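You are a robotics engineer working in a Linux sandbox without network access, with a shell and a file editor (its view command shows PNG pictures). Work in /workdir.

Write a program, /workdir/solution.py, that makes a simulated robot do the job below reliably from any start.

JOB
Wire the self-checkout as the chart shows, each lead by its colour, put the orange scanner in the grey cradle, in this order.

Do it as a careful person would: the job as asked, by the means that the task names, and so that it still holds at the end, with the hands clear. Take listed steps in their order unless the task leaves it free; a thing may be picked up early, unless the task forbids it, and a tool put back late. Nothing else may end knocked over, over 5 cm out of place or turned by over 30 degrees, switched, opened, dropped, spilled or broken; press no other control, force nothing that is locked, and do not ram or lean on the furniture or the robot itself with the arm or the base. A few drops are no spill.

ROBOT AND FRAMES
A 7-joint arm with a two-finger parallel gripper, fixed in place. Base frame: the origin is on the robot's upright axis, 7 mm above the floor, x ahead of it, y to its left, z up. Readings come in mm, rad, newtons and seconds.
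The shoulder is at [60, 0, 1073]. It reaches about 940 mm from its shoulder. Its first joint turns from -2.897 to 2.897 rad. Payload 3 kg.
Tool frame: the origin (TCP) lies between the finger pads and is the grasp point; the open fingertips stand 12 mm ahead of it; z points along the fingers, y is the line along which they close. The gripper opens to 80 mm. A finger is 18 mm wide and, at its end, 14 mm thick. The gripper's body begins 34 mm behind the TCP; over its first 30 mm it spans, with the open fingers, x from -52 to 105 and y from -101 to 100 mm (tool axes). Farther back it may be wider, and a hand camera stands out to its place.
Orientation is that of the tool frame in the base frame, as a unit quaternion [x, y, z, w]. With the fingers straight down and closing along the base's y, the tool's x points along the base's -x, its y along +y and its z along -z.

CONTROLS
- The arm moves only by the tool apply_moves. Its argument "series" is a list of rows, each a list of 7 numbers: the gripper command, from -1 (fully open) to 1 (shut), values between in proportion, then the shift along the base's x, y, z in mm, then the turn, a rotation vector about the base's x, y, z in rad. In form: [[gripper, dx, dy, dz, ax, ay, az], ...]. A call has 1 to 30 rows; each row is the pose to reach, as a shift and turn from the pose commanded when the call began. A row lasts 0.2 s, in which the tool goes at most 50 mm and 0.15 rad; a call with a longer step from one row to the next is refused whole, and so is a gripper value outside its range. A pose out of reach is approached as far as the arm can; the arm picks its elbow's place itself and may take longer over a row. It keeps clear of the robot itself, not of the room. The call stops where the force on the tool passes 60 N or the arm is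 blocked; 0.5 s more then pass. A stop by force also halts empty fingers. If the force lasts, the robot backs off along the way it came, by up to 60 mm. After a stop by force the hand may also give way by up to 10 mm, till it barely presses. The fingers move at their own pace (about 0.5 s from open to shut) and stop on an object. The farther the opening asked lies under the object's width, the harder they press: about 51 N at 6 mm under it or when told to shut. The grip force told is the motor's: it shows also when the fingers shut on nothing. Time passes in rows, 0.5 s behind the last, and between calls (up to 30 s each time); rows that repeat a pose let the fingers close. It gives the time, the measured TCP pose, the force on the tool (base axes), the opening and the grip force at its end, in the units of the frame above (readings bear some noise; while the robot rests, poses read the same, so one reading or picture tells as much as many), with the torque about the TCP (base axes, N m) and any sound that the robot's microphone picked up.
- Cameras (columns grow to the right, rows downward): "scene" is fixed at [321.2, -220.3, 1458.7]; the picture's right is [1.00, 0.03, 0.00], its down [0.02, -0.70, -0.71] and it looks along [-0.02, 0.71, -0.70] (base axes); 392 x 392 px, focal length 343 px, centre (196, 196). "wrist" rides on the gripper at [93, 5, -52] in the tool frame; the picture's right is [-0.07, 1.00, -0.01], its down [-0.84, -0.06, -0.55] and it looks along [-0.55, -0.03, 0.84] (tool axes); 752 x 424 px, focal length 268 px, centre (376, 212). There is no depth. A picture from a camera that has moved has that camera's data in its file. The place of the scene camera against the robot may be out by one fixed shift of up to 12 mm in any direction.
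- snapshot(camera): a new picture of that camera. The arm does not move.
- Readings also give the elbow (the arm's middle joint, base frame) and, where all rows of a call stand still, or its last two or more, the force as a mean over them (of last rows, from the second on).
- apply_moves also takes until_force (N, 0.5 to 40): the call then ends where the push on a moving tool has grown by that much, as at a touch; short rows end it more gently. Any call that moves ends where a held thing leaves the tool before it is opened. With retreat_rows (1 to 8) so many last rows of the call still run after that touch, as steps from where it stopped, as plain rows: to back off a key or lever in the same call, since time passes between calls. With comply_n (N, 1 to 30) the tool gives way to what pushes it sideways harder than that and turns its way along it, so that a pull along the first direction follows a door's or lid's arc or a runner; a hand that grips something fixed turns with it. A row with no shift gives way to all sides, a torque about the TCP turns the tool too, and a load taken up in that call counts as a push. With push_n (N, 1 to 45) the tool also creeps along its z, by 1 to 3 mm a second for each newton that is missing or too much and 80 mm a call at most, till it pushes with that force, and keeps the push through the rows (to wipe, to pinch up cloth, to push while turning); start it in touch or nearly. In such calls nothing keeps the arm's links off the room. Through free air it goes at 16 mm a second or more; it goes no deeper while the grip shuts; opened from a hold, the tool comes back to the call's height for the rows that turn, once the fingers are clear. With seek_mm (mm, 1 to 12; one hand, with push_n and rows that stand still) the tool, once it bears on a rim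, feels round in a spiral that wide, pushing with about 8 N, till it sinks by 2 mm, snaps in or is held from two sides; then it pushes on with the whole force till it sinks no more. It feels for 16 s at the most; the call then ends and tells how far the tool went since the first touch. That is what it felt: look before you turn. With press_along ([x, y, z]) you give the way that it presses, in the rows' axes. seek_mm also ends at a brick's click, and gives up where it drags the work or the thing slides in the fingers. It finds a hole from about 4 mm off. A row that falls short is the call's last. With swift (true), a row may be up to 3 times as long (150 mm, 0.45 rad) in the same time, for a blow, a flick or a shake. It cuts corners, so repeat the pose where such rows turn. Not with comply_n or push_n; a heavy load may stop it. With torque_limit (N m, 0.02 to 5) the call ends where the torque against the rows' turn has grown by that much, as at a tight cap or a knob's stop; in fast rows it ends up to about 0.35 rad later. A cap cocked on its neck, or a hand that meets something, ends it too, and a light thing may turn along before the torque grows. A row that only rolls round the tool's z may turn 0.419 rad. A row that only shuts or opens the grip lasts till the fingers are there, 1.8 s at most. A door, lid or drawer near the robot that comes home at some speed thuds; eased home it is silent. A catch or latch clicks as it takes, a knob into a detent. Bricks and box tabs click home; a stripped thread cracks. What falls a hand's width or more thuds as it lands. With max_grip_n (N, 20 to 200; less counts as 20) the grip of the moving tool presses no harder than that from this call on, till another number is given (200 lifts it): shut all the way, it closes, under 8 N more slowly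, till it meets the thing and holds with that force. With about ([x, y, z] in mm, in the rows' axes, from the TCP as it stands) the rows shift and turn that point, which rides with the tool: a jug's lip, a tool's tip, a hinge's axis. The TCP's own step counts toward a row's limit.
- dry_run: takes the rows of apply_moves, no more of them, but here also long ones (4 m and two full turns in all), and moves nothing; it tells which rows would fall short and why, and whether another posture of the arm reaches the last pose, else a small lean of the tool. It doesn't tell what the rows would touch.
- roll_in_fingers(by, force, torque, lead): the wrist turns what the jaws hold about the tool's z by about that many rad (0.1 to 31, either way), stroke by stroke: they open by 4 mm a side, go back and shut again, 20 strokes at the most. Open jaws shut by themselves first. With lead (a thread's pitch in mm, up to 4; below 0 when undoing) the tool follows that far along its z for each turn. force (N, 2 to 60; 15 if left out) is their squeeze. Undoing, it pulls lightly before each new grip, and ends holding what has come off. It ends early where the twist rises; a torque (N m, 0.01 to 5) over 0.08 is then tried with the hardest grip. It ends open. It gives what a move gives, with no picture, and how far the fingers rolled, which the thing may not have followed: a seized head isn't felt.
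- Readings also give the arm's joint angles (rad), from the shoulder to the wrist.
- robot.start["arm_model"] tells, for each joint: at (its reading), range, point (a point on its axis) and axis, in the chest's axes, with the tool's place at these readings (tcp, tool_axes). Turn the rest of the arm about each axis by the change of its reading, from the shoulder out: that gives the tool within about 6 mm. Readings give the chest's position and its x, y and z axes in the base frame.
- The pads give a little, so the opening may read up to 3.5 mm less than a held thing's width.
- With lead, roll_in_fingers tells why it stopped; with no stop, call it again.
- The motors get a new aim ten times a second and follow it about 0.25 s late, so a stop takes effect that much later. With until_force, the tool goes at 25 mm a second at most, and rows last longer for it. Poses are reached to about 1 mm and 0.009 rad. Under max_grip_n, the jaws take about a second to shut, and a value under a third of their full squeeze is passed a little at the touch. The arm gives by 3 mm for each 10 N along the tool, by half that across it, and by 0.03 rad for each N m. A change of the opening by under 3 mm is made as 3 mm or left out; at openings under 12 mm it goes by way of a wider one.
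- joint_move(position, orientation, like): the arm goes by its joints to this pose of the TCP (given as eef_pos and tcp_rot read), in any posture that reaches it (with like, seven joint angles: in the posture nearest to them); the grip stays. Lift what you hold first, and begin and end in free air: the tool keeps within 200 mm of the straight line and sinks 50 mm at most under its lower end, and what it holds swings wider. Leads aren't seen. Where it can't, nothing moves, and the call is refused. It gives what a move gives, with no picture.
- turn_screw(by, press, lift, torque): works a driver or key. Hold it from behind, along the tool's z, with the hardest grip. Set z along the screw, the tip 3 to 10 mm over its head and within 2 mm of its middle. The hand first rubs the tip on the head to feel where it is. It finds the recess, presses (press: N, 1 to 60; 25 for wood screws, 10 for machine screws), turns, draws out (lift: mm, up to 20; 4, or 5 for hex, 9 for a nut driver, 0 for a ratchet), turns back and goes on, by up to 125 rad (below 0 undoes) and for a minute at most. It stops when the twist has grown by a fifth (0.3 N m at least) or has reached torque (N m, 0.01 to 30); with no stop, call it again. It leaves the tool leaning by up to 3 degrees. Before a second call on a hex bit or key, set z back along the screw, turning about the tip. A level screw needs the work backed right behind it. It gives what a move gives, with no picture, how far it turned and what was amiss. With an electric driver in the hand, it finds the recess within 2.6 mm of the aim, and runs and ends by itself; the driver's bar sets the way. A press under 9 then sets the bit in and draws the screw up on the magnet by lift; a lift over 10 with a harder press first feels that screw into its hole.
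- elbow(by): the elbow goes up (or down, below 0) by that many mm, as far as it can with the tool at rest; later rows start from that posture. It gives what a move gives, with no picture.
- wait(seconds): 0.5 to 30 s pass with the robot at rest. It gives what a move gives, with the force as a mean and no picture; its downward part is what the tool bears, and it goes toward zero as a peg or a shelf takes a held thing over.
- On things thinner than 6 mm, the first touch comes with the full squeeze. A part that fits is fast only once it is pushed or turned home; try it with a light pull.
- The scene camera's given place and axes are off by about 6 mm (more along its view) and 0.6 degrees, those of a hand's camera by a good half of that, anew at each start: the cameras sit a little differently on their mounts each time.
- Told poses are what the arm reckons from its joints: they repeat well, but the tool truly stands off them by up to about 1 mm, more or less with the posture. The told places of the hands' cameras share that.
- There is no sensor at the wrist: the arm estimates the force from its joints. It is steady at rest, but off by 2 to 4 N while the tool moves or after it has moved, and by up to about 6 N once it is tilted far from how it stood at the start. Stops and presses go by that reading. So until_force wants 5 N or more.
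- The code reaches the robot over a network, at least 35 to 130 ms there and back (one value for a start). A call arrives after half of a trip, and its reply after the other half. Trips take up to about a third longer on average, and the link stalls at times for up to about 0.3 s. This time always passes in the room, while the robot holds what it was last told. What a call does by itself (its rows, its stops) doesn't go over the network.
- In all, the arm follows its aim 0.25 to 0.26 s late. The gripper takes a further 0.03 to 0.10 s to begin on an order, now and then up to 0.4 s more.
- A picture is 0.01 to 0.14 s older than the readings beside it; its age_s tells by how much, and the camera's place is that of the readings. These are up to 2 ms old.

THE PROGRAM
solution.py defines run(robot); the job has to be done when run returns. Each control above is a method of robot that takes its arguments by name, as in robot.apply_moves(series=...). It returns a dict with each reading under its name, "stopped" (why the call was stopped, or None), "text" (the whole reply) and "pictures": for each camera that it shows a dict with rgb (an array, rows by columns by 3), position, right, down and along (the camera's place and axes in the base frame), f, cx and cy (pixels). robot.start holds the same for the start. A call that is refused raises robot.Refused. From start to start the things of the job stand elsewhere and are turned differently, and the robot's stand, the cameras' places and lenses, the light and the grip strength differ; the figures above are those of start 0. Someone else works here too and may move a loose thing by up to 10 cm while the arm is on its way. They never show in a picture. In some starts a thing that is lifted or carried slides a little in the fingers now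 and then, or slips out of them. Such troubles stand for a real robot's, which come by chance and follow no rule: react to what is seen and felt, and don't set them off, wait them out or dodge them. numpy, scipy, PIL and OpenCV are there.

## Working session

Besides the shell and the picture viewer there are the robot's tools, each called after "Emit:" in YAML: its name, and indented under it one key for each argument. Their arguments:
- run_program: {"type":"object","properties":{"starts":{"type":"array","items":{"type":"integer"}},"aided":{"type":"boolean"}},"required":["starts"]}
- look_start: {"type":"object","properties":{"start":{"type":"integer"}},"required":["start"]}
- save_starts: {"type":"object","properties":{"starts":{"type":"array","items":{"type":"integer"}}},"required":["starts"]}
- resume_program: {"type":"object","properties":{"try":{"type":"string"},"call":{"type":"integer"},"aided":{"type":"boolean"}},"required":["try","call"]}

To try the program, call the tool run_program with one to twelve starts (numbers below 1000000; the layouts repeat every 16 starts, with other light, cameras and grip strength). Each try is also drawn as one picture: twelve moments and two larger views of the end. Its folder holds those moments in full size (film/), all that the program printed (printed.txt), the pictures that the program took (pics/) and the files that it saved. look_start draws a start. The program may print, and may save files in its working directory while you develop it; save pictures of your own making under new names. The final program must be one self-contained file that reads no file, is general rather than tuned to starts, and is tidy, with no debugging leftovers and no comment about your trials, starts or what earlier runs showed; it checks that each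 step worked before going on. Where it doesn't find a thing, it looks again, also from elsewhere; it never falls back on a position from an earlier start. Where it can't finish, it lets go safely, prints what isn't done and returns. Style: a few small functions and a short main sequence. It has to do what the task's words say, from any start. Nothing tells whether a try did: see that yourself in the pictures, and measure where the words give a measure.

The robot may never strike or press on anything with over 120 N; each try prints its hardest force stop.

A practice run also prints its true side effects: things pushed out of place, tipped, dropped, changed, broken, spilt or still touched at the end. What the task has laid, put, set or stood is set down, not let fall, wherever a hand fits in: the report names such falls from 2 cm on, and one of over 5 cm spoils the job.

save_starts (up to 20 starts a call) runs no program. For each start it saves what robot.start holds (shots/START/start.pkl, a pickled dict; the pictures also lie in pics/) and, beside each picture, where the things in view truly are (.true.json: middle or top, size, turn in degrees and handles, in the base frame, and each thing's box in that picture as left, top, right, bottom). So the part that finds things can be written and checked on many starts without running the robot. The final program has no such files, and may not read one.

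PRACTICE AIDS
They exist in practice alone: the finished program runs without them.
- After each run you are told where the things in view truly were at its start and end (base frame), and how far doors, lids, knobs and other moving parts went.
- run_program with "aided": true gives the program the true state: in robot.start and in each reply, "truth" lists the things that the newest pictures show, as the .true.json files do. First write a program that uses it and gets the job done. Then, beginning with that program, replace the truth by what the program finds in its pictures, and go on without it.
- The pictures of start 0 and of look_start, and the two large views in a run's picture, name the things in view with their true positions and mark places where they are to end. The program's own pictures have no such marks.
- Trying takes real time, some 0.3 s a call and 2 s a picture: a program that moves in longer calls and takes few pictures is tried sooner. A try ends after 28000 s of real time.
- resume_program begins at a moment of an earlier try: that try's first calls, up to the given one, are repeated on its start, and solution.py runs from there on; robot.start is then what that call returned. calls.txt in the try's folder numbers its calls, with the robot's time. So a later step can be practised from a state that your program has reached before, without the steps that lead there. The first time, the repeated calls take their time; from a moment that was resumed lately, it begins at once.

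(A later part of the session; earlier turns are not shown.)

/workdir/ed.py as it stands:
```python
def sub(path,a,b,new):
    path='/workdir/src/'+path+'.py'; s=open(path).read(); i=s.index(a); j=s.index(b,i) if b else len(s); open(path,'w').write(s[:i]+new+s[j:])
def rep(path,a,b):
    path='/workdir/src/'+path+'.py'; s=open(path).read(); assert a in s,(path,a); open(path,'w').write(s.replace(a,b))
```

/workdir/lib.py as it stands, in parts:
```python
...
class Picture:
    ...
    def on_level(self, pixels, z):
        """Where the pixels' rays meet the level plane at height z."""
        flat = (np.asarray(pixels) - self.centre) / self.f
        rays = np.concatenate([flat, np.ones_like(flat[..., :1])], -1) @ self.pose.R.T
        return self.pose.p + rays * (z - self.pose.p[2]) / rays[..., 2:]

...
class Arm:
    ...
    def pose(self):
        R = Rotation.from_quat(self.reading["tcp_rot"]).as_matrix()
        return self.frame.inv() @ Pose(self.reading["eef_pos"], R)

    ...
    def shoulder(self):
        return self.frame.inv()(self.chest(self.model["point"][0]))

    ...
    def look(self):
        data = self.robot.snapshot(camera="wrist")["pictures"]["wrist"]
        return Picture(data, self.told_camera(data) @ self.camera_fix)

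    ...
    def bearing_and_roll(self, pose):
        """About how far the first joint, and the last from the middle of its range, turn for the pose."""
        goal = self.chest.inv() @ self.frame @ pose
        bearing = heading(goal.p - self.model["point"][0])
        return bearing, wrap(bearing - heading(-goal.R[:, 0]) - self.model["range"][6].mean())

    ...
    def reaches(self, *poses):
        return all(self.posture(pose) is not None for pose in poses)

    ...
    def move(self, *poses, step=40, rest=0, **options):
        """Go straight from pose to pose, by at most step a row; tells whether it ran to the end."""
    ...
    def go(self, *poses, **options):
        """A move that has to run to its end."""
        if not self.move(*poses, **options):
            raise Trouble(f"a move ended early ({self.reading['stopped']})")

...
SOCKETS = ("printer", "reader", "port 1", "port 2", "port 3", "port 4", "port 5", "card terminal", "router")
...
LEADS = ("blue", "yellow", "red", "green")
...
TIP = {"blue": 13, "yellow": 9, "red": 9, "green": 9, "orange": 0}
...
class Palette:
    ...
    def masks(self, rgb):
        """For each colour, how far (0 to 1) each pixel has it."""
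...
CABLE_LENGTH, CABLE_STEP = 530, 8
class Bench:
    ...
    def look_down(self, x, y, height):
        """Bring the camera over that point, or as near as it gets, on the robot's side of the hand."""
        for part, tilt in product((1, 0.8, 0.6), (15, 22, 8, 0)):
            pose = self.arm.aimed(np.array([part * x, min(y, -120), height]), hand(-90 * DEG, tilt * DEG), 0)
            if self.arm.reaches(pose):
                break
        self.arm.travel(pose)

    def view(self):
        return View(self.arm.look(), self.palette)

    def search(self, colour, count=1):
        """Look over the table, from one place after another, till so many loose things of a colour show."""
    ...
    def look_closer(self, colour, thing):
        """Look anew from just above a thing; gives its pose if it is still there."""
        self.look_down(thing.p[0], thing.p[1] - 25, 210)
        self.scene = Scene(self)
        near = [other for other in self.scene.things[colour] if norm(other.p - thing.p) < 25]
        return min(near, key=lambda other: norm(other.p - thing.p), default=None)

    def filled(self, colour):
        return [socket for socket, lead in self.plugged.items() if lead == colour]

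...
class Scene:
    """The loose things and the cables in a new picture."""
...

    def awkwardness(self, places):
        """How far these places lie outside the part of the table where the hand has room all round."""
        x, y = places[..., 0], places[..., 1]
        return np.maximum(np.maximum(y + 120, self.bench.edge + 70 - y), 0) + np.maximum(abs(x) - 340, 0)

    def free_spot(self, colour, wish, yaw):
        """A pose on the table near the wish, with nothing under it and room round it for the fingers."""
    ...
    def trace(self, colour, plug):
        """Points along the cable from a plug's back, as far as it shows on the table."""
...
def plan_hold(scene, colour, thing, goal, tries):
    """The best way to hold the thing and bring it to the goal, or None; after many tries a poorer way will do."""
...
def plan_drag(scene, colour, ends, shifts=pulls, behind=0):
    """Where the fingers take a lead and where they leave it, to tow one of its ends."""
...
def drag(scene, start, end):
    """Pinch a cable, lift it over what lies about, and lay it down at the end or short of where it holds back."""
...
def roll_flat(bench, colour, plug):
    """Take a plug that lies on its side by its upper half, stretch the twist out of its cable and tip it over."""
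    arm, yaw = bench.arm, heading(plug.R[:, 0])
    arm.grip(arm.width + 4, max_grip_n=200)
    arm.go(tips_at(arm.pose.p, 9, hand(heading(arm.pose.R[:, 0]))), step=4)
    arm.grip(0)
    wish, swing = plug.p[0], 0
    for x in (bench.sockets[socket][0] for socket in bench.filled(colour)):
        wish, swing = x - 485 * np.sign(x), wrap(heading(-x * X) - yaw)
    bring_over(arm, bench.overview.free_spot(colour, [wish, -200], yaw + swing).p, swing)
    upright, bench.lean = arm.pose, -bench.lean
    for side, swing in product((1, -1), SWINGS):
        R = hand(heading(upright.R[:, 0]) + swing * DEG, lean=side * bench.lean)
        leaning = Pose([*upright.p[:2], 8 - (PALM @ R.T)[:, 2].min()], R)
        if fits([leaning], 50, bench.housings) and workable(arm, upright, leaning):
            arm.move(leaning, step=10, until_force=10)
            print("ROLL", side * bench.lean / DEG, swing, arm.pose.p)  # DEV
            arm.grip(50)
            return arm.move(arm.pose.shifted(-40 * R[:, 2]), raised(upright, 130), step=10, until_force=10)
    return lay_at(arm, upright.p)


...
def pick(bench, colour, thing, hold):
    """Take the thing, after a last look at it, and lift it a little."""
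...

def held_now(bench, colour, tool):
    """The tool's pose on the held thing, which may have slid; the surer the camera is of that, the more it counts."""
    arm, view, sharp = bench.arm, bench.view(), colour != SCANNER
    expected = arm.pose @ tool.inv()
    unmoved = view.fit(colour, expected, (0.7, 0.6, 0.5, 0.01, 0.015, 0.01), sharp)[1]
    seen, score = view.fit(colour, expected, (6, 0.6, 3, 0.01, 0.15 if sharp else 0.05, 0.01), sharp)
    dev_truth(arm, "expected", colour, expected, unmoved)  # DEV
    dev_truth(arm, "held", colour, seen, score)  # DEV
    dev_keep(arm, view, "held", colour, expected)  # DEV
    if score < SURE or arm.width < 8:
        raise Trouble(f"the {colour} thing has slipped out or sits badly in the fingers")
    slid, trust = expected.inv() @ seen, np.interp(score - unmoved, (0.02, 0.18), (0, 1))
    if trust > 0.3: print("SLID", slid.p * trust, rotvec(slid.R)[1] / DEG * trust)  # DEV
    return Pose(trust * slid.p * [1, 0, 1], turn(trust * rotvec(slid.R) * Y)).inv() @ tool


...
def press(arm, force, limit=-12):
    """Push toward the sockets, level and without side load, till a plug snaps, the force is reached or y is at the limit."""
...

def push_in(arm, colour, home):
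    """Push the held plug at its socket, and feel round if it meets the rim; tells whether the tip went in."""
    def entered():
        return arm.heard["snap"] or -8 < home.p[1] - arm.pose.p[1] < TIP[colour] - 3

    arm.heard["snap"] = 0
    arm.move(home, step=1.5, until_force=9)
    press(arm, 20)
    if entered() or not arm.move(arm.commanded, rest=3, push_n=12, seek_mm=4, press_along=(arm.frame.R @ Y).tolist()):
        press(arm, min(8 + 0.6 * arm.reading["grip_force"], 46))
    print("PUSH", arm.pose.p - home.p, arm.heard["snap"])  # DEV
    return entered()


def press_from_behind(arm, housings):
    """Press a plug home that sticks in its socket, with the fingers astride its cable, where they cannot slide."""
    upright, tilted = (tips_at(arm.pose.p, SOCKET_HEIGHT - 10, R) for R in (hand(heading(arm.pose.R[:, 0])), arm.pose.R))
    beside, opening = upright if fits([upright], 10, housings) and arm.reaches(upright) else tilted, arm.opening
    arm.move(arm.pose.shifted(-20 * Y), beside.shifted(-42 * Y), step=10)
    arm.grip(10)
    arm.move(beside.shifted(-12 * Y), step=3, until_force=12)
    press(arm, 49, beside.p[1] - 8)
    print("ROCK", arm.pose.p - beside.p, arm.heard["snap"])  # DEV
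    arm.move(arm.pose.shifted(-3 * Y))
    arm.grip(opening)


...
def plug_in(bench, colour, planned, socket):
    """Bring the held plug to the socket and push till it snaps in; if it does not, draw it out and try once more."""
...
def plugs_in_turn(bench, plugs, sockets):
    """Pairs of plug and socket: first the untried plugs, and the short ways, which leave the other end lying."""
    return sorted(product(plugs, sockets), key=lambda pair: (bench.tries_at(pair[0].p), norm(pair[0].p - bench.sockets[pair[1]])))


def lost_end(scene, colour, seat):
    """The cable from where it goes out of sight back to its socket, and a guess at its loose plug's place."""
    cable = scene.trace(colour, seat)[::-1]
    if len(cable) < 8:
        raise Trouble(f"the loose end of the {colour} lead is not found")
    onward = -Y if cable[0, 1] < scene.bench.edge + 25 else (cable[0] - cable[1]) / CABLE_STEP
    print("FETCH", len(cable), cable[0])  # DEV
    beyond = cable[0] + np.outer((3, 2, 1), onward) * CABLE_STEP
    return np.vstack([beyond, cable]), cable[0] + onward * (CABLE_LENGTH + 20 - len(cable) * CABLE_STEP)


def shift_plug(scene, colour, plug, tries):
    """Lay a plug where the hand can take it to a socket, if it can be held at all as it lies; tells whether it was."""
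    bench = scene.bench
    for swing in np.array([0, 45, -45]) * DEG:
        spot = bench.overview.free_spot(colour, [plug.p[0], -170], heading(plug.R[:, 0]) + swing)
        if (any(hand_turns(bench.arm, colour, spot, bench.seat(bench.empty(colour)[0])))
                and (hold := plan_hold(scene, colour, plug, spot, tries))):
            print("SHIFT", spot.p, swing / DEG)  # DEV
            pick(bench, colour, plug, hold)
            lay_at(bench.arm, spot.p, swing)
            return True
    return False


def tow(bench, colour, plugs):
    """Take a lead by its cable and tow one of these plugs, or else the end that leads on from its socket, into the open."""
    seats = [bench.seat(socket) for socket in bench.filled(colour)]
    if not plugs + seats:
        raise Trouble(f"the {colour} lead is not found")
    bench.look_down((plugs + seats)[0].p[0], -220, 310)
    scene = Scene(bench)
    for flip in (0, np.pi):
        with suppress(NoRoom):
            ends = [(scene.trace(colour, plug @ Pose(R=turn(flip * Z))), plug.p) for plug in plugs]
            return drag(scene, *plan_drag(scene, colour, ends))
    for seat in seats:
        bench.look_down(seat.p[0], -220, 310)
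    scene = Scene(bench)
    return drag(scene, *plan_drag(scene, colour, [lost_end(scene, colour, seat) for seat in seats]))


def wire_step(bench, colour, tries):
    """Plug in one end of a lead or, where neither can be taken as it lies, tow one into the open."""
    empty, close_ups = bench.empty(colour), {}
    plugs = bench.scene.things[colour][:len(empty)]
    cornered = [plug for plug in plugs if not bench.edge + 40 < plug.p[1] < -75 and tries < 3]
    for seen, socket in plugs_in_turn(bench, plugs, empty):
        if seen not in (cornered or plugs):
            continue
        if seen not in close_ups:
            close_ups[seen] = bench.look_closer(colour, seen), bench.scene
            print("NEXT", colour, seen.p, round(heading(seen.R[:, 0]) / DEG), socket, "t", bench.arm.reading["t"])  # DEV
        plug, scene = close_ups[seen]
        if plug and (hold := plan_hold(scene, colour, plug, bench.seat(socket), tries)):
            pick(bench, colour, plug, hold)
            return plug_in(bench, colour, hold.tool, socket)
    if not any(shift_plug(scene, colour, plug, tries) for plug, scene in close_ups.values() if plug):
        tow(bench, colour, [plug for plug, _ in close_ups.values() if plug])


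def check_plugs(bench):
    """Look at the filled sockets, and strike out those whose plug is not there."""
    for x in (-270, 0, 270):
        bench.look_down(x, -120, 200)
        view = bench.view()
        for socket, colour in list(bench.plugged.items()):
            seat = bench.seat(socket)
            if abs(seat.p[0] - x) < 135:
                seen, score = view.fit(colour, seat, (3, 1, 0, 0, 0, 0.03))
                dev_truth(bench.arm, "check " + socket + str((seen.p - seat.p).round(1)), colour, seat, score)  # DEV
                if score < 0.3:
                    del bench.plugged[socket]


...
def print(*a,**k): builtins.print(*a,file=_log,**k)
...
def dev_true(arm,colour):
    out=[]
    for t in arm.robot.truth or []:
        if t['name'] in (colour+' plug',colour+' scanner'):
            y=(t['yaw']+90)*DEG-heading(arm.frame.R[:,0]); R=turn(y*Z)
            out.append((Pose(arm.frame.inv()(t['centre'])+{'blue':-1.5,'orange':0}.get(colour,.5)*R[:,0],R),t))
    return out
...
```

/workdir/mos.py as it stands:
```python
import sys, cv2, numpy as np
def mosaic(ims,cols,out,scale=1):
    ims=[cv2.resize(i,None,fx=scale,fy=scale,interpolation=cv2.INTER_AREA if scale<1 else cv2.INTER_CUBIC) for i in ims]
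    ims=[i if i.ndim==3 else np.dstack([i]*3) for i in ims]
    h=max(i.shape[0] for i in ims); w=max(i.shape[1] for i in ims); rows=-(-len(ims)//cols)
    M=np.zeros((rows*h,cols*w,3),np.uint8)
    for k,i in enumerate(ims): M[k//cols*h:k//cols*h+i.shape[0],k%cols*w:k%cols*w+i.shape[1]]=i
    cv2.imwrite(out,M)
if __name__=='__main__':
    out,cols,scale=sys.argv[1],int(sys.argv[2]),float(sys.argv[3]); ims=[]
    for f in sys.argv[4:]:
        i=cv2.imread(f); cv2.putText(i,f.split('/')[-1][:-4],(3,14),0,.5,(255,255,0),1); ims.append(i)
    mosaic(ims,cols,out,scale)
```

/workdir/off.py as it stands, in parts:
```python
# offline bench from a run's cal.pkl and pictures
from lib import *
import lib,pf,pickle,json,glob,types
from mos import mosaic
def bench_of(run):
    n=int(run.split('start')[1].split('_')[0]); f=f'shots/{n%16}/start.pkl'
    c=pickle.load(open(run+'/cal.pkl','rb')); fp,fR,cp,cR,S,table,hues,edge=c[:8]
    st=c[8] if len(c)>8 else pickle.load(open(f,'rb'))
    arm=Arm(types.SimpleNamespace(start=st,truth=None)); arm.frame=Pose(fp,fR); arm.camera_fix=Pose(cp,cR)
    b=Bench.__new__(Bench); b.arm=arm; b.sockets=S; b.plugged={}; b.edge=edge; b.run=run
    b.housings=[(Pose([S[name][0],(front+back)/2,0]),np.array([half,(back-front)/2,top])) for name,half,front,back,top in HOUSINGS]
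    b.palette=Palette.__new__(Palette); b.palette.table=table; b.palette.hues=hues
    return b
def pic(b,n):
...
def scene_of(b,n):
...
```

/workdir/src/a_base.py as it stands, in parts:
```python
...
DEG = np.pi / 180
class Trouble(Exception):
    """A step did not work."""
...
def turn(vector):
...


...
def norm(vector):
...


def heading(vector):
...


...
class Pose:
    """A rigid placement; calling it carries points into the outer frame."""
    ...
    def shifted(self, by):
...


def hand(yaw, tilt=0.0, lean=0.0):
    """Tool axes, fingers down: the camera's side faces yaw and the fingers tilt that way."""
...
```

View /workdir/v/a.png

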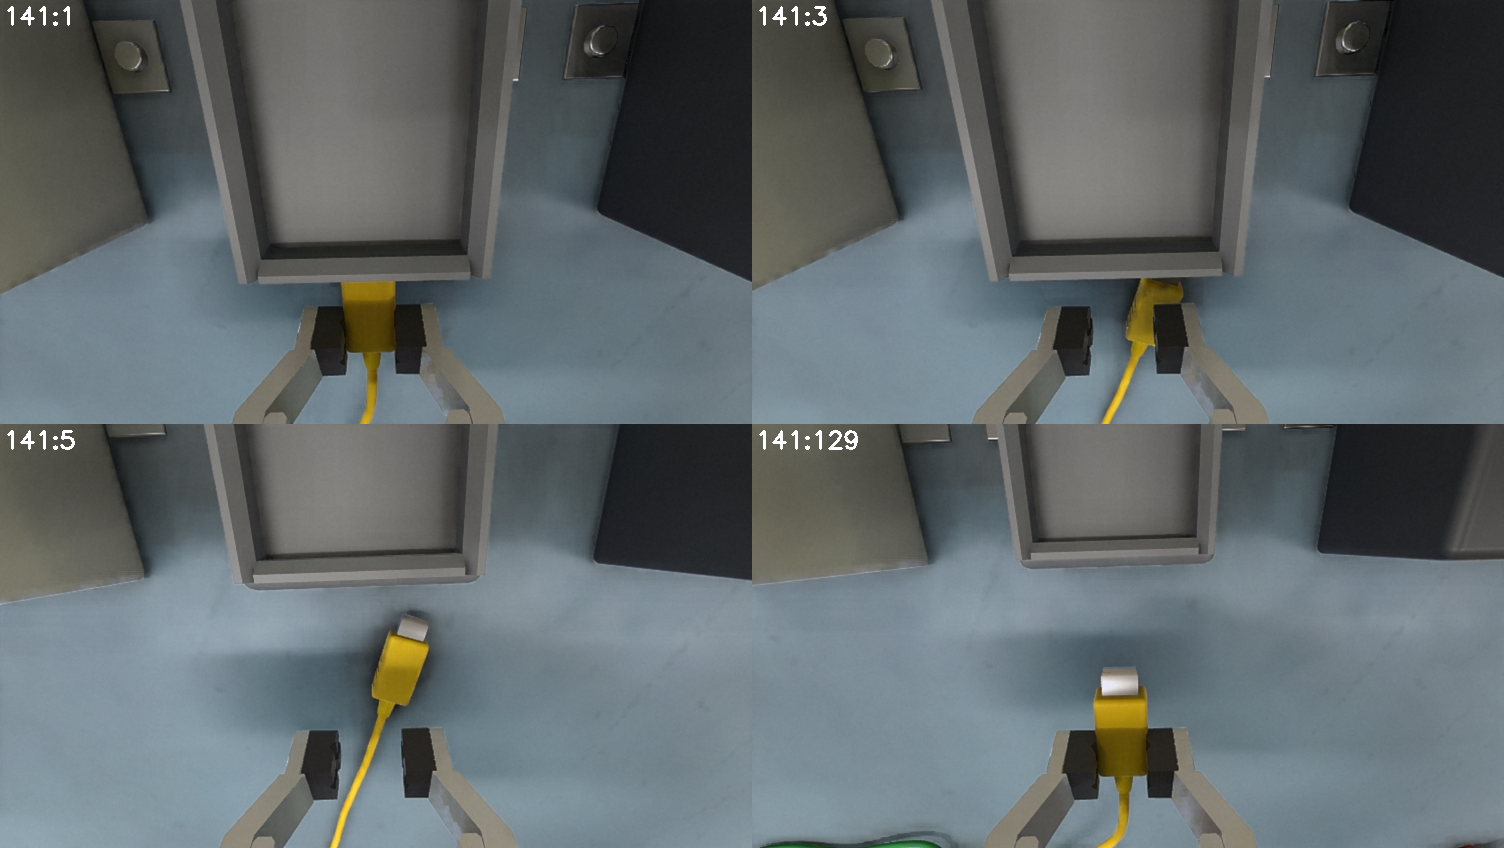

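```bash
cd /workdir && ./seg 52_141 224 236 110; cat > resume.txt <<'EOF'
dict(run='052_start141',code='''
seat=b.seat('reader')
def T(tag):
    arm.look()
    for p,t in dev_true(arm,'yellow'):
        if norm(p.p-seat.p)<60: print(tag,(p.p-seat.p).round(1),t['yaw'],t['tilt'],t['foot_top_z'])
press(arm,46); T('hard')
''',**{'in':''})
EOF
```

```text
#224 p=[-39.7 -27.3 38.9] F=[2.4 -2.9 1.2] w=16.9/63.4 {uf9} 9 stopped in row 5:  
#225 p=[-39.9 -25.2 39.0] F=[3.0 -10.6 0.4] w=16.9/63.1 3
#226 p=[-39.9 -24.6 39.2] F=[2.7 -14.5 -0.4] w=16.9/62.5 2
#227 p=[-39.7 -24.6 38.8] F=[2.8 -18.3 1.0] w=16.9/62.7 1
#228 p=[-39.7 -24.6 38.8] F=[1.8 -20.6 1.4] w=16.9/63.2 1
#229 p=[-39.6 -25.1 38.8] F=[2.2 -5.3 0.9] w=16.9/62.6 1
#230 p=[-39.7 -24.2 40.3] F=[2.0 -6.1 0.2] w=16.9/62.7 {'push_n': 12 'seek_mm': 4} 4 the tool went since the f
#231 p=[-39.9 -22.5 40.7] F=[3.1 -21.3 2.6] w=16.8/63.1 4
#232 p=[-40.3 -21.9 40.7] F=[2.9 -33.1 3.0] w=16.8/63.2 4
#233 p=[-40.1 -18.4 40.3] F=[2.9 -31.8 0.4] w=16.8/62.9 2 heard: snap
#234 p=[-40.1 -18.3 40.3] F=[1.8 -6.3 0.9] w=16.8/63.1 1
PUSH [-0.15  0.74  1.66] 1
#235 p=[-40.2 -18.2 40.3] F=[1.3 -3.2 -0.3] w=22.8/0.0 1
#236 p=[-40.2 -18.2 40.3] F=[1.2 -3.0 -0.4] w=22.8/0.1 1
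```

Emit:
resume_program:
  try: "052_start141"
  call: 137
  aided: true

```text
start 141: the program ran to its end; ended at 289 s after 8 calls; force stops 2, the hardest at 94 N; side effects: none; picture: runs/054_start141/film.png
truly, at the start (base frame, mm): red lead middle [495.0, 313.0, 741.0]; red plug middle [345.0, 346.0, 744.0], turned 67.0 degrees; red plug middle [367.0, 396.0, 744.0], turned 67.0 degrees; yellow lead middle [158.0, 689.0, 740.0]; yellow plug middle [285.0, 596.0, 744.0], turned -132.0 degrees; yellow plug middle [290.0, 634.0, 744.0], turned -130.0 degrees; green lead middle [150.0, 583.0, 740.0]; green plug middle [260.0, 451.0, 744.0], turned -107.0 degrees; green plug middle [243.0, 536.0, 744.0], turned -141.0 degrees; blue lead middle [570.0, 318.0, 743.0]; blue plug middle [471.0, 395.0, 745.0], turned 25.0 degrees; blue plug middle [494.0, 472.0, 745.0], turned 10.0 degrees; orange scanner middle [426.0, 494.0, 751.0], turned 112.0 degrees; grey cradle top [428.0, 752.0, 784.0], turned -49.0 degrees
truly, at the end (base frame, mm): red lead middle [495.0, 313.0, 741.0]; red plug middle [345.0, 346.0, 744.0], turned 67.0 degrees; red plug middle [367.0, 396.0, 744.0], turned 67.0 degrees; yellow lead middle [216.0, 623.0, 746.0]; yellow plug middle [364.0, 699.0, 769.0], turned -54.0 degrees; yellow plug middle [277.0, 469.0, 744.0], turned -150.0 degrees; green lead middle [93.0, 692.0, 742.0]; green plug middle [172.0, 569.0, 744.0], turned -117.0 degrees; green plug middle [190.0, 597.0, 744.0], turned -137.0 degrees; blue lead middle [570.0, 318.0, 743.0]; blue plug middle [471.0, 395.0, 745.0], turned 25.0 degrees; blue plug middle [494.0, 472.0, 745.0], turned 10.0 degrees; orange scanner middle [661.0, 31.0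, 751.0], turned 41.0 degrees; grey cradle top [428.0, 752.0, 784.0], turned -49.0 degrees; wiring chart middle [644.0, 778.0, 867.0], turned -52.0 degrees
```

```bash
cd /workdir && ./rl
```

```text
   #1 p=[-200.2 -29.4 40.5] F=[4.3 -20.0 3.5] r=[-0.6 -0.4 -0.2] w=16.9/63.1 {} 4
   #2 p=[-200.2 -27.0 40.4] F=[5.7 -29.4 4.4] r=[-1.1 -0.5 -0.2] w=16.9/63.2 {} 4
   #3 p=[-200.5 -23.1 40.1] F=[0.6 -2.6 3.3] r=[-1.4 -0.4 -0.0] w=16.9/63.0 {} 3 heard: snap stops so far: 1 the hardest at 60 N stopped in row 3: the
   #4 p=[-200.5 -23.1 40.1] F=[0.3 -1.5 2.7] r=[-0.0 0.0 -0.0] w=16.9/63.0 {} 1 stops so far: 1 the hardest at 60 N
   #5 snap wrist 
hard [-1.   0.6  0.1] -49.0 88 [762.0 775.0]
   #6 joint p=[-203.0 -24.8 41.0] F=[-0.6 4.8 -5.7] r=[-1.3 1.1 -8.2] w=17.2/61.6 {} 0 stops so far: 2 the hardest at 94 N stopped: the force on the t
Not done: the arm was stopped on its way
   #7 p=[-203.0 -25.0 41.0] F=[4.1 -1.7 0.4] r=[-0.0 -0.0 0.1] w=80.0/0.1 {} 1 stops so far: 2 the hardest at 94 N
   #8 p=[-200.7 -26.1 172.3] F=[0.0 -2.3 1.1] r=[0.1 0.1 -1.2] w=80.0/0.1 {'until_force': 10} 7 stops so far: 2 the hardest at 94 N
```

```bash
cd /workdir && rm resume.txt; cat tv.py; for r in runs/052_* runs/045_start1{29,30,31,34,37} ; do n=$(grep "snap wrist" $r/log.txt | tail -1 | grep -o "#[0-9]*" | tr -d '#'); echo -n "${r:6:2}_${r#*start}:$n-$n "; done > /tmp/l; cat /tmp/l; python3 tv.py 4 2.6 $(cat /tmp/l)
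```

```text
# tv.py run_start first last [cols mm/px]: rectified overview pictures, labelled by call
from off import *
import re,sys
ims=[]; cols=int(sys.argv[1]); res=float(sys.argv[2])
for a in sys.argv[3:]:
    r,rng=(a+':0-9999').split(':')[:2]; k,s=r.split('_'); lo,hi=map(int,rng.split('-')); r=f'runs/{int(k):03d}_start{s}'
    b=bench_of(r); n=0; high=False; acted=True
    for l in open(r+'/log.txt'):
        m=re.match(r' +#(\d+)',l); n=int(m[1]) if m else n
        m=re.search(r'joint.*p=\[(.*?)\]',l)
        if m: p=eval(m[1]); high=p[2]>230 and abs(p[0])<30
        if re.match('HOLD|DRAG|SHOVE',l): acted=True
        if re.search('came down on|no longer where|cable alone',l): acted=False
        if l.startswith('  scene') and high and acted and lo<=n<=hi:
            acted=False; p=pic(b,n); i=p.sample(p.rgb,plane_grid(0,X,Y,np.arange(-500,500,res),np.arange(25,-335,-res)))[...,::-1].copy()
            cv2.putText(i,f'{s}:{n}',(3,i.shape[0]-5),0,.5,(255,255,255),2); ims.append(i)
print(len(ims)); mosaic(ims[:48],cols,'v/a.png',1)
52_118:415-415 52_131:465-465 52_134:552-552 52_137:448-448 52_141:768-768 52_95:382-382 45_129:532-532 45_130:412-412 45_131:846-846 45_134:925-925 45_137:579-579 11
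```

View /workdir/v/a.png

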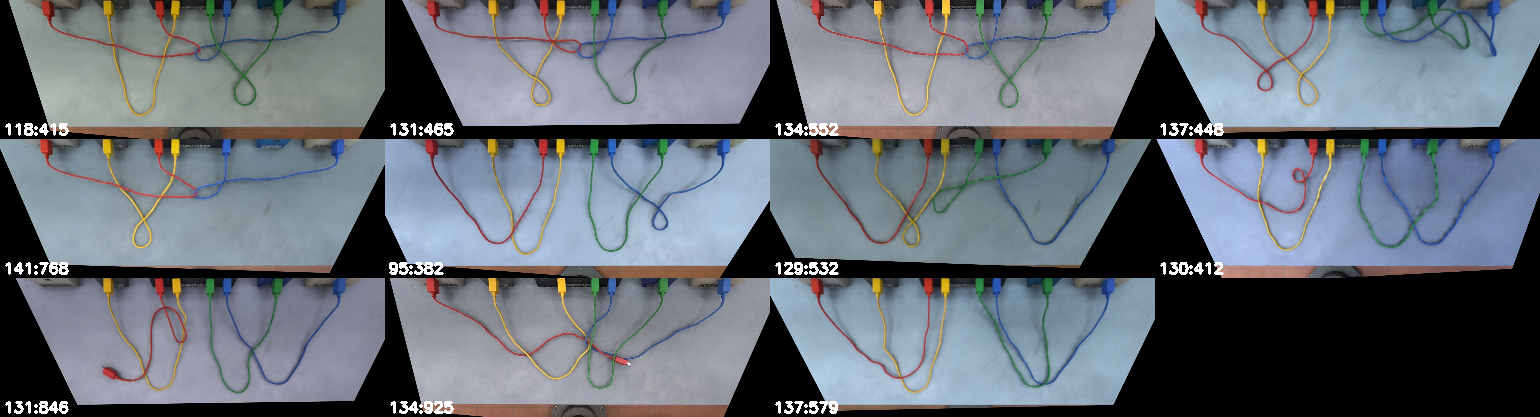

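```bash
cd /workdir && cat off.py; cat > t22.py <<'EOF'
from off import *
import builtins
seen={}
for r in sorted(glob.glob('runs/0[345]*/cal.pkl')):
    r=r[:-8]; s=int(r.split('start')[1]); seen[s%16]=r
for k,r in sorted(seen.items()):
    b=bench_of(r); arm=b.arm; out=[]
    for side in (0,180):
      for pitch in (0,40):
        tool=Pose(10*Z-4*X,turn(-10*DEG*Y)@hand(side*DEG))
        out.append(''.join(str(int(arm.reaches(Pose([x,-180,590],turn(np.pi*Z)@turn(-pitch*DEG*Y))@tool))) for x in (-200,0,150,300)))
    builtins.print(k,r[-3:],arm.shoulder.round(),out,round(heading(arm.frame.R[:,1])/DEG))
EOF
python3 t22.py
```

```text
# offline bench from a run's cal.pkl and pictures
from lib import *
import lib,pf,pickle,json,glob,types
from mos import mosaic
def bench_of(run):
    n=int(run.split('start')[1].split('_')[0]); f=f'shots/{n%16}/start.pkl'
    c=pickle.load(open(run+'/cal.pkl','rb')); fp,fR,cp,cR,S,table,hues,edge=c[:8]
    st=c[8] if len(c)>8 else pickle.load(open(f,'rb'))
    arm=Arm(types.SimpleNamespace(start=st,truth=None)); arm.frame=Pose(fp,fR); arm.camera_fix=Pose(cp,cR)
    b=Bench.__new__(Bench); b.arm=arm; b.sockets=S; b.plugged={}; b.edge=edge; b.run=run
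    b.housings=[(Pose([S[name][0],(front+back)/2,0]),np.array([half,(back-front)/2,top])) for name,half,front,back,top in HOUSINGS]
    b.palette=Palette.__new__(Palette); b.palette.table=table; b.palette.hues=hues
    return b
def pic(b,n):
    f=pf.file(b.run,n)[1][:-4]; j=json.load(open(f+'.json')); j['rgb']=cv2.imread(f+'.png')[...,::-1].copy()
    return Picture(j,b.arm.told_camera(j)@b.arm.camera_fix)
def scene_of(b,n):
    p=pic(b,n); b.arm.look=lambda:p; return Scene(b)
0 128 [ 104. -631.  339.] ['1111', '1111', '1111', '1111'] 43
1 129 [ -53. -598.  333.] ['1111', '1110', '1111', '1110'] 46
2 130 [ -52. -635.  332.] ['1111', '1110', '1111', '1110'] 50
3 131 [  12. -710.  330.] ['1110', '1110', '1110', '1110'] 39
4 132 [  74. -631.  333.] ['1111', '1111', '1111', '1111'] 40
5 t85 [   8. -717.  333.] ['1110', '1110', '1110', '1110'] 45
6 134 [  15. -564.  327.] ['1111', '1111', '1111', '1111'] -1
7 t87 [  70. -672.  340.] ['1111', '1111', '1111', '1111'] 44
8 136 [ 128. -729.  331.] ['1111', '1111', '1111', '1111'] 44
9 137 [  96. -605.  331.] ['1111', '1111', '1111', '1111'] 47
10 t74 [ 130. -700.  330.] ['1111', '1111', '1111', '1111'] 46
11 t75 [ 115. -571.  323.] ['1111', '1111', '1111', '1111'] 48
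12 140 [  79. -680.  336.] ['1111', '1111', '1111', '1111'] 47
13 141 [ 127. -704.  335.] ['1111', '1111', '1111', '1111'] 41
14 t94 [ -50. -565.  326.] ['1111', '1110', '1111', '1110'] 44
15 t95 [  73. -658.  323.] ['1111', '1111', '1111', '1111'] 49
```

```bash
cd /workdir && cat > e2.py <<'EOF'
from ed import *
sub('g_act','def push_in(','def press_from_behind(','''def push_in(arm, colour, home):
    """Push the held plug at its socket, and feel round if it meets the rim; tells whether the tip went in."""
    def within(depth):
        return arm.heard["snap"] or -8 < home.p[1] - arm.pose.p[1] < depth

    arm.heard["snap"] = 0
    arm.move(home, step=1.5, until_force=9)
    press(arm, 20)
    if not within(TIP[colour] - 1.5):
        arm.move(arm.commanded, rest=3, push_n=12, seek_mm=4, press_along=(arm.frame.R @ Y).tolist())
    press(arm, min(8 + 0.6 * arm.reading["grip_force"], 46))
    if not within(5.2):
        press(arm, 46, home.p[1] - 1)
    print("PUSH", arm.pose.p - home.p, arm.heard["snap"])  # DEV
    return within(TIP[colour] - 2.5)


''')
rep('g_act','def held_now(','''def lift_clear(bench, colour, tool, side):
    """Lift a lead by the held plug till it hangs free of the others, and lay it out from the middle toward one side."""
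    arm, start, yaw = bench.arm, bench.arm.pose, heading(side * X)
    tail = bench.overview.free_spot(colour, [-40 * side, -170], yaw)
    top = (tail @ tool).shifted((CABLE_LENGTH + 60) * Z)
    over, swing = np.array([bench.overview.middle(colour)[0], *top.p[1:]]), arm.swing(start, top)
    over = next((p for p in np.linspace(over, top.p, 5) if arm.reaches(Pose(p, top.R))), top.p)
    print("LIFT", over, tail.p, swing / DEG, np.array(arm.bearing_and_roll(top)) / DEG)  # DEV
    arm.go(*(Pose(start.p + part * (over - start.p), turn(part * swing * Z) @ start.R) for part in (0.5, 1)), step=20, until_force=12)
    bench.view()  # DEV
    arm.go(top, step=10, rest=8)
    bench.view()  # DEV
    print("TAIL", [(p.p.round(), t["foot_top_z"]) for p, t in dev_true(arm, colour)])  # DEV
    arm.go(top.shifted(440 * side * X - CABLE_LENGTH * Z), step=12)


def held_now(''')
rep('e_bench','    def awkwardness(','''    def middle(self, colour):
        return self.picture.on_level(np.argwhere(self.masks[colour] > 0.6)[:, ::-1], 0).mean(0)

    def awkwardness(''')
rep('g_act','''            pick(bench, colour, plug, hold)
            return plug_in''','''            pick(bench, colour, plug, hold)
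            if tangled:
                lift_clear(bench, colour, hold.tool, np.sign(bench.sockets[socket][0]))
            return plug_in''')
rep('g_act','''    for seen, socket in plugs_in_turn(bench, plugs, empty):
''','''    tangled = len(empty) == 2 and colour in ("red", "green")
    for seen, socket in plugs_in_turn(bench, plugs, [socket for socket in empty if not (tangled and "port" in socket)]):
''')
EOF
python3 e2.py && ./mk && for s in 131 134 141; do grep -B8 -m1 "NEXT red" runs/052_start$s/log.txt | grep "#" | cut -c1-70 | head -2; done; cat > resume.txt <<'EOF'
dict(run='052_start134',steps=['red'],**{'in':'13'})
EOF
sed -i 's/|FLAT|FAST|Trying)/|FLAT|FAST|LIFT|Trying)/' st; sed -i 's/NEXT|FLAT/NEXT|LIFT|FLAT/' sm
```

```text
   #258 apply t=467.9 (0.5) p=[-39.9, -17.7, 38.3] F=[-0.8, 1.1, 0.9] 
   #259 apply t=473.7 (3.6) p=[-39.7, -17.5, 170.1] F=[0.0, -0.3, 0.5]
   #202 apply t=382.7 (0.6) p=[-40.2, -17.5, 38.9] F=[0.9, 1.3, 0.3] r
   #203 apply t=388.5 (3.5) p=[-40.0, -18.7, 169.8] F=[-0.4, -0.7, -1.
   #236 apply t=442.1 (0.5) p=[-40.2, -18.2, 40.3] F=[1.2, -3.0, -0.4]
   #237 apply t=447.9 (3.7) p=[-39.7, -17.6, 170.2] F=[0.7, -1.8, 1.7]
```

Emit:
resume_program:
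  try: "052_start134"
  call: 203
  aided: true

```text
start 134: the program ran to its end; ended at 497 s after 47 calls; force stops 0; side effects: none; picture: runs/055_start134/film.png
truly, at the start (base frame, mm): red lead middle [456.0, -209.0, 750.0]; red plug middle [443.0, -57.0, 752.0], turned -5.0 degrees; red plug middle [498.0, -62.0, 752.0], turned -6.0 degrees; yellow lead middle [466.0, 295.0, 749.0]; yellow plug middle [505.0, 133.0, 752.0], turned -132.0 degrees; yellow plug middle [553.0, 194.0, 752.0], turned -176.0 degrees; green lead middle [415.0, 137.0, 750.0]; green plug middle [403.0, -30.0, 752.0], turned 164.0 degrees; green plug middle [400.0, 13.0, 752.0], turned 172.0 degrees; blue lead middle [474.0, -290.0, 751.0]; blue plug middle [545.0, -179.0, 755.0], turned -17.0 degrees; blue plug middle [571.0, -162.0, 753.0], turned -26.0 degrees; orange scanner middle [585.0, -30.0, 759.0], turned -163.0 degrees; grey cradle top [691.0, 207.0, 792.0], turned -91.0 degrees
truly, at the end (base frame, mm): red lead middle [513.0, 191.0, 759.0]; red plug middle [442.0, -32.0, 752.0], turned -179.0 degrees; red plug middle [612.0, 353.0, 775.0], turned -91.0 degrees; yellow lead middle [464.0, 144.0, 755.0]; yellow plug middle [608.0, 48.0, 776.0], turned -91.0 degrees; yellow plug middle [608.0, 207.0, 775.0], turned -90.0 degrees; green lead middle [447.0, 507.0, 749.0]; green plug middle [390.0, 328.0, 752.0], turned 164.0 degrees; green plug middle [430.0, 423.0, 755.0], turned 128.0 degrees; blue lead middle [433.0, -171.0, 751.0]; blue plug middle [568.0, -177.0, 755.0], turned -91.0 degrees; blue plug middle [591.0, -209.0, 753.0], turned -98.0 degrees; grey cradle top [691.0, 207.0, 792.0], turned -91.0 degrees
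RESULT 3 False
```

```bash
cd /workdir && ./rl 140 | grep -A9 LIFT; ./st $(ls -d runs/0* | tail -1); ls runs/055_start134/film; sed -i s/134/131/ resume.txt
```

```text
LIFT [ 164.47 -169.    605.39] [   0. -169.    6.] 14.87197915968666 [  0.37 -44.01]
   #13 p=[165.0 -169.4 605.1] F=[-0.2 1.3 -1.3] r=[-0.1 0.2 14.7] w=17.2/26.6 {'until_force': 12} 30
   #14 snap wrist 
   #15 p=[8.6 -168.9 605.4] F=[0.6 -0.6 -2.8] r=[-0.1 0.3 -0.2] w=17.2/26.8 {} 24
   #16 snap wrist 
TAIL [(array([  97. -175.   88.]) [808.0 859.0]) (array([   2. -169.  596.]) [1336.0 1348.0])]
   #17 p=[-219.5 -169.0 330.5] F=[0.0 0.0 -1.1] r=[-0.0 -0.2 -0.2] w=17.2/26.8 {} 30
   #18 p=[-431.8 -169.0 75.0] F=[-1.3 1.0 -0.8] r=[0.0 -0.1 -0.1] w=17.2/27.3 {} 28
   #19 p=[-344.9 -64.0 68.6] F=[0.6 1.5 0.0] r=[0.1 0.2 -89.9] w=17.2/26.5 {'until_force': 24} 18
   #20 snap wrist 
134: rL - R+ =3 False
00_0s.png
01_23s.png
02_46s.png
03_63s.png
04_92s.png
05_121s.png
06_155s.png
07_205s.png
08_263s.png
09_312s.png
10_393s.png
11_497s.png
```

Emit:
resume_program:
  try: "052_start131"
  call: 259
  aided: true

```text
start 131: the program ran to its end; ended at 558 s after 31 calls; force stops 0; side effects: none; picture: runs/056_start131/film.png
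truly, at the start (base frame, mm): red lead middle [575.0, 148.0, 747.0]; red plug middle [463.0, 203.0, 748.0], turned 82.0 degrees; red plug middle [471.0, 279.0, 748.0], turned 32.0 degrees; yellow lead middle [399.0, 634.0, 744.0]; yellow plug middle [370.0, 497.0, 748.0], turned 140.0 degrees; yellow plug middle [464.0, 496.0, 748.0], turned -173.0 degrees; green lead middle [226.0, 479.0, 744.0]; green plug middle [322.0, 368.0, 748.0], turned -114.0 degrees; green plug middle [357.0, 405.0, 748.0], turned -114.0 degrees; blue lead middle [665.0, 154.0, 746.0]; blue plug middle [584.0, 265.0, 749.0], turned -31.0 degrees; blue plug middle [640.0, 304.0, 749.0], turned 48.0 degrees; orange scanner middle [511.0, 361.0, 755.0], turned 128.0 degrees; grey cradle top [534.0, 649.0, 788.0], turned -51.0 degrees
truly, at the end (base frame, mm): red lead middle [347.0, 504.0, 751.0]; red plug middle [379.0, 712.0, 771.0], turned -51.0 degrees; red plug middle [503.0, 324.0, 748.0], turned -146.0 degrees; yellow lead middle [415.0, 453.0, 757.0]; yellow plug middle [570.0, 473.0, 771.0], turned 128.0 degrees; yellow plug middle [470.0, 599.0, 772.0], turned 129.0 degrees; green lead middle [136.0, 698.0, 744.0]; green plug middle [195.0, 552.0, 748.0], turned -131.0 degrees; green plug middle [246.0, 602.0, 748.0], turned -154.0 degrees; blue lead middle [654.0, 162.0, 745.0]; blue plug middle [601.0, 300.0, 749.0], turned -25.0 degrees; blue plug middle [638.0, 309.0, 749.0], turned 34.0 degrees; orange scanner middle [736.0, -80.0, 755.0], turned 39.0 degrees; grey cradle top [534.0, 649.0, 788.0], turned -51.0 degrees
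RESULT 3 False
```

```bash
cd /workdir && ./rl 140 | grep -A7 LIFT; ./st $(ls -d runs/0* | tail -1); grep "END port 1" runs/05[56]*/log.txt; python3 tv.py 2 1.8 55_134 56_131
```

```text
LIFT [ 158.29 -156.    605.39] [  45. -156.    6.] -44.65164644313012 [ 34.36 -49.25]
   #13 p=[158.8 -155.4 605.1] F=[-0.0 0.8 0.4] r=[0.0 0.0 -44.4] w=16.8/65.0 {'until_force': 12} 30
   #14 snap wrist 
   #15 p=[52.6 -156.4 605.6] F=[-0.7 -0.3 -0.3] r=[0.0 -0.1 0.2] w=16.8/64.9 {} 19
   #16 snap wrist 
TAIL [(array([  44. -156.  596.]) [1330.0 1345.0]) (array([ 128. -166.   84.]) [801.0 853.0])]
   #17 p=[-175.1 -155.6 331.6] F=[0.6 -0.4 0.9] r=[0.0 0.1 0.3] w=16.8/64.9 {} 30
   #18 p=[-387.3 -156.2 75.1] F=[-0.6 0.5 1.2] r=[0.0 0.1 0.3] w=16.8/65.2 {} 28
131: rL + =3 False
runs/055_start134/log.txt:  ~END port 1 red at [-79.8, -15.9, 30.0] pitch 0.0 score 0.00 true-off [-165.3, -123.0, -24.2] dyaw -88 tilt 90 h 12
runs/056_start131/log.txt:  ~END port 1 red at [-80.0, -15.9, 29.9] pitch 0.0 score 0.00 true-off [-145.8, -115.7, -24.4] dyaw -95 tilt 90 h 12
4
```

View /workdir/v/a.png

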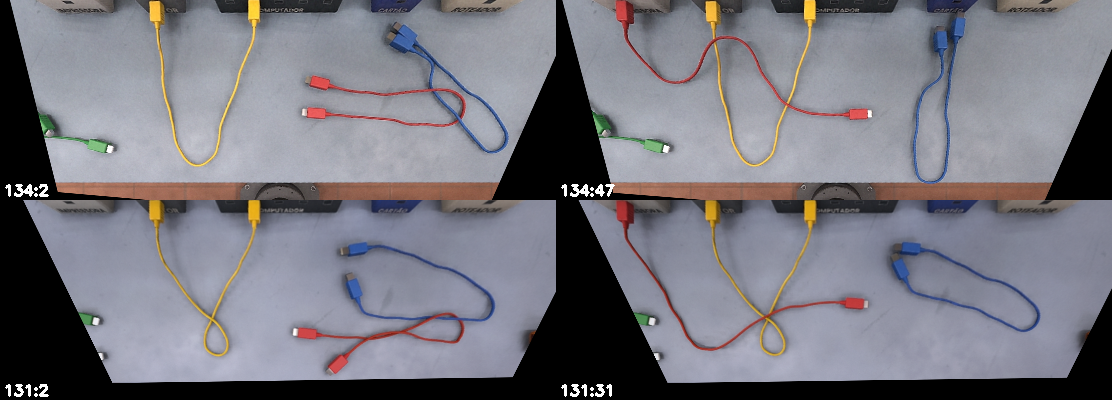

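```bash
cd /workdir && rm -f resume.txt && cat > e3.py <<'EOF'
from ed import *
sub('g_act','def lift_clear(','def held_now(','''def lift_clear(bench, colour, tool, x, side):
    """Lift a lead by the held plug, above x, till it hangs free of the others; lay it out from the middle to one side."""
    arm, start = bench.arm, bench.arm.pose
    tail = bench.overview.free_spot(colour, [-30 * side, -170], heading(side * X))
    top = (tail @ tool).shifted(25 * side * X + (CABLE_LENGTH + 45) * Z)
    over = next((p for p in np.linspace([x, *top.p[1:]], top.p, 6) if arm.reaches(Pose(p, top.R))), top.p)
    swing = arm.swing(start, top)
    print("LIFT", over, tail.p, swing / DEG, np.array(arm.bearing_and_roll(top)) / DEG)  # DEV
    arm.go(*(Pose(start.p + part * (over - start.p), turn(part * swing * Z) @ start.R) for part in (0.5, 1)), step=20, until_force=12)
    arm.go(top, step=10, rest=6)
    arm.go(top.shifted(430 * side * X - (CABLE_LENGTH - 15) * Z), step=12)


''')
sub('e_bench','    def middle(','    def awkwardness(','''    def crossings(self, colour):
        """The places where a lead touches another that is not plugged in."""
        def near(lead):
            return ndimage.binary_dilation(ndimage.binary_opening(self.masks[lead] > 0.7, np.ones((2, 2))), iterations=2)

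        others = sum(near(lead) for lead in LEADS if lead != colour and self.bench.empty(lead))
        return self.picture.on_level(np.argwhere(near(colour) * others)[:, ::-1], 0)

''')
sub('g_act','def tow(','def check_plugs(','''def fetch(bench, colour, plug):
    """Follow a lead from a plug, and tow its other end, which is out of sight, into the open."""
    bench.look_down(plug.p[0], -220, 310)
    scene = Scene(bench)
    drag(scene, *plan_drag(scene, colour, [lost_end(scene, colour, plug)]))


def tow(bench, colour, plugs):
    """Take a lead by its cable and tow one of these plugs into the open; tells whether there was room for that."""
    bench.look_down(plugs[0].p[0], -220, 310)
    scene = Scene(bench)
    for flip in (0, np.pi):
        with suppress(NoRoom):
            ends = [(scene.trace(colour, plug @ Pose(R=turn(flip * Z))), plug.p) for plug in plugs]
            drag(scene, *plan_drag(scene, colour, ends))
            return True
    return False


def where_to_lift(bench, colour, plugs):
    """The x to lift a loose lead above, if it crosses another or lies far from its sockets; else None."""
    crossings, port = bench.overview.crossings(colour), min(bench.empty(colour), key=lambda name: abs(bench.sockets[name][0]))
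    print("CROSS", colour, len(crossings), [round(abs(plug.p[0] - bench.sockets[port][0])) for plug in plugs])  # DEV
    if bench.filled(colour) or not plugs:
        return None
    if len(crossings) > 5:
        return np.median(crossings[:, 0])
    return plugs[0].p[0] if all((plug.p[0] - bench.sockets[port][0]) * np.sign(bench.sockets[port][0]) < -220 for plug in plugs) else None


def wire_step(bench, colour, tries):
    """Plug in one end of a lead or, where neither can be taken as it lies, bring one into the open."""
    empty, close_ups = bench.empty(colour), {}
    plugs, seats = bench.scene.things[colour][:len(empty)], [bench.seat(socket) for socket in bench.filled(colour)]
    if len(plugs + seats) == 1 and (seats or tries % 2):
        return fetch(bench, colour, (plugs + seats)[0])
    cornered = [plug for plug in plugs if not bench.edge + 40 < plug.p[1] < -75 and tries < 3]
    lift = where_to_lift(bench, colour, plugs)
    for seen, socket in plugs_in_turn(bench, cornered or plugs, [name for name in empty if lift is None or "port" not in name]):
        if seen not in close_ups:
            close_ups[seen] = bench.look_closer(colour, seen), bench.scene
            print("NEXT", colour, seen.p, round(heading(seen.R[:, 0]) / DEG), socket, "t", bench.arm.reading["t"])  # DEV
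        plug, scene = close_ups[seen]
        if plug and (hold := plan_hold(scene, colour, plug, bench.seat(socket), tries)):
            pick(bench, colour, plug, hold)
            if lift is not None:
                lift_clear(bench, colour, hold.tool, lift, np.sign(bench.sockets[socket][0]))
            return plug_in(bench, colour, hold.tool, socket)
    found = [(plug, scene) for plug, scene in close_ups.values() if plug]
    if any(shift_plug(scene, colour, plug, tries) for plug, scene in found) or found and tow(bench, colour, [plug for plug, _ in found]):
        return None
    if not seats:
        raise Trouble(f"no plug of the {colour} lead is found where the hand can take it")
    return fetch(bench, colour, seats[0])


''')
rep('g_act','''    wish, swing = plug.p[0], 0
''','''    wish, swing = [plug.p[0], -115], 0  # far from the edge, so that a loose lead cannot slide off
''')
rep('g_act','wish, swing = x - 485 * np.sign(x), wrap','wish, swing = [x - 485 * np.sign(x), -200], wrap')
rep('g_act','free_spot(colour, [wish, -200], yaw + swing)','free_spot(colour, wish, yaw + swing)')
rep('g_act','''def lost_end(scene, colour, seat):
    """The cable from where it goes out of sight back to its socket, and a guess at its loose plug's place."""
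    cable = scene.trace(colour, seat)[::-1]''','''def lost_end(scene, colour, plug):
    """The cable from where it goes out of sight back to this plug, and a guess at the other plug's place."""
    cable = scene.trace(colour, plug)[::-1]''')
EOF
python3 e3.py && ./mk && cat > t23.py <<'EOF'
from off import *
import builtins,re
lib.print=lambda *a,**k:0
seen={}
for r in sorted(glob.glob('runs/0[34][056]*/cal.pkl')):
    r=r[:-8]; s=int(r.split('start')[1]); seen[s%16]=r
for k,r in sorted(seen.items()):
    b=bench_of(r); b.wiring=dict(zip([s for s in SOCKETS if s!='port 3'],'red yellow red yellow green blue green blue'.split()))
    n=0;out=[];want=['yellow','red']
    for l in open(r+'/log.txt'):
        if m:=re.search(r'#(\d+) joint.*p=\[(.*?)\]',l):
            p=eval(m[2])
            if p[2]>230 and abs(p[0])<30: n=int(m[1])+1
        if want and l.startswith('NEXT '+want[0]):
            c=want.pop(0); x=scene_of(b,n).crossings(c); out.append(f'{c[0]}{len(x)}'+(f'@{np.median(x[:,0]):.0f}' if len(x) else ''))
    builtins.print(k,*out,end='; ')
EOF
python3 t23.py
```

```text
0 y123@-364 r0; 1 y44@-376 r221@204; 2 y0 r174@227; 3; 4 y19@-343 r0; 6 y126@-390 r142@315; 7; 8 y179@-289 r0; 9 y25@-401 r171@188; 10 y0 r0; 12 y0 r49@373; 13; 15 y0 r0; 
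```

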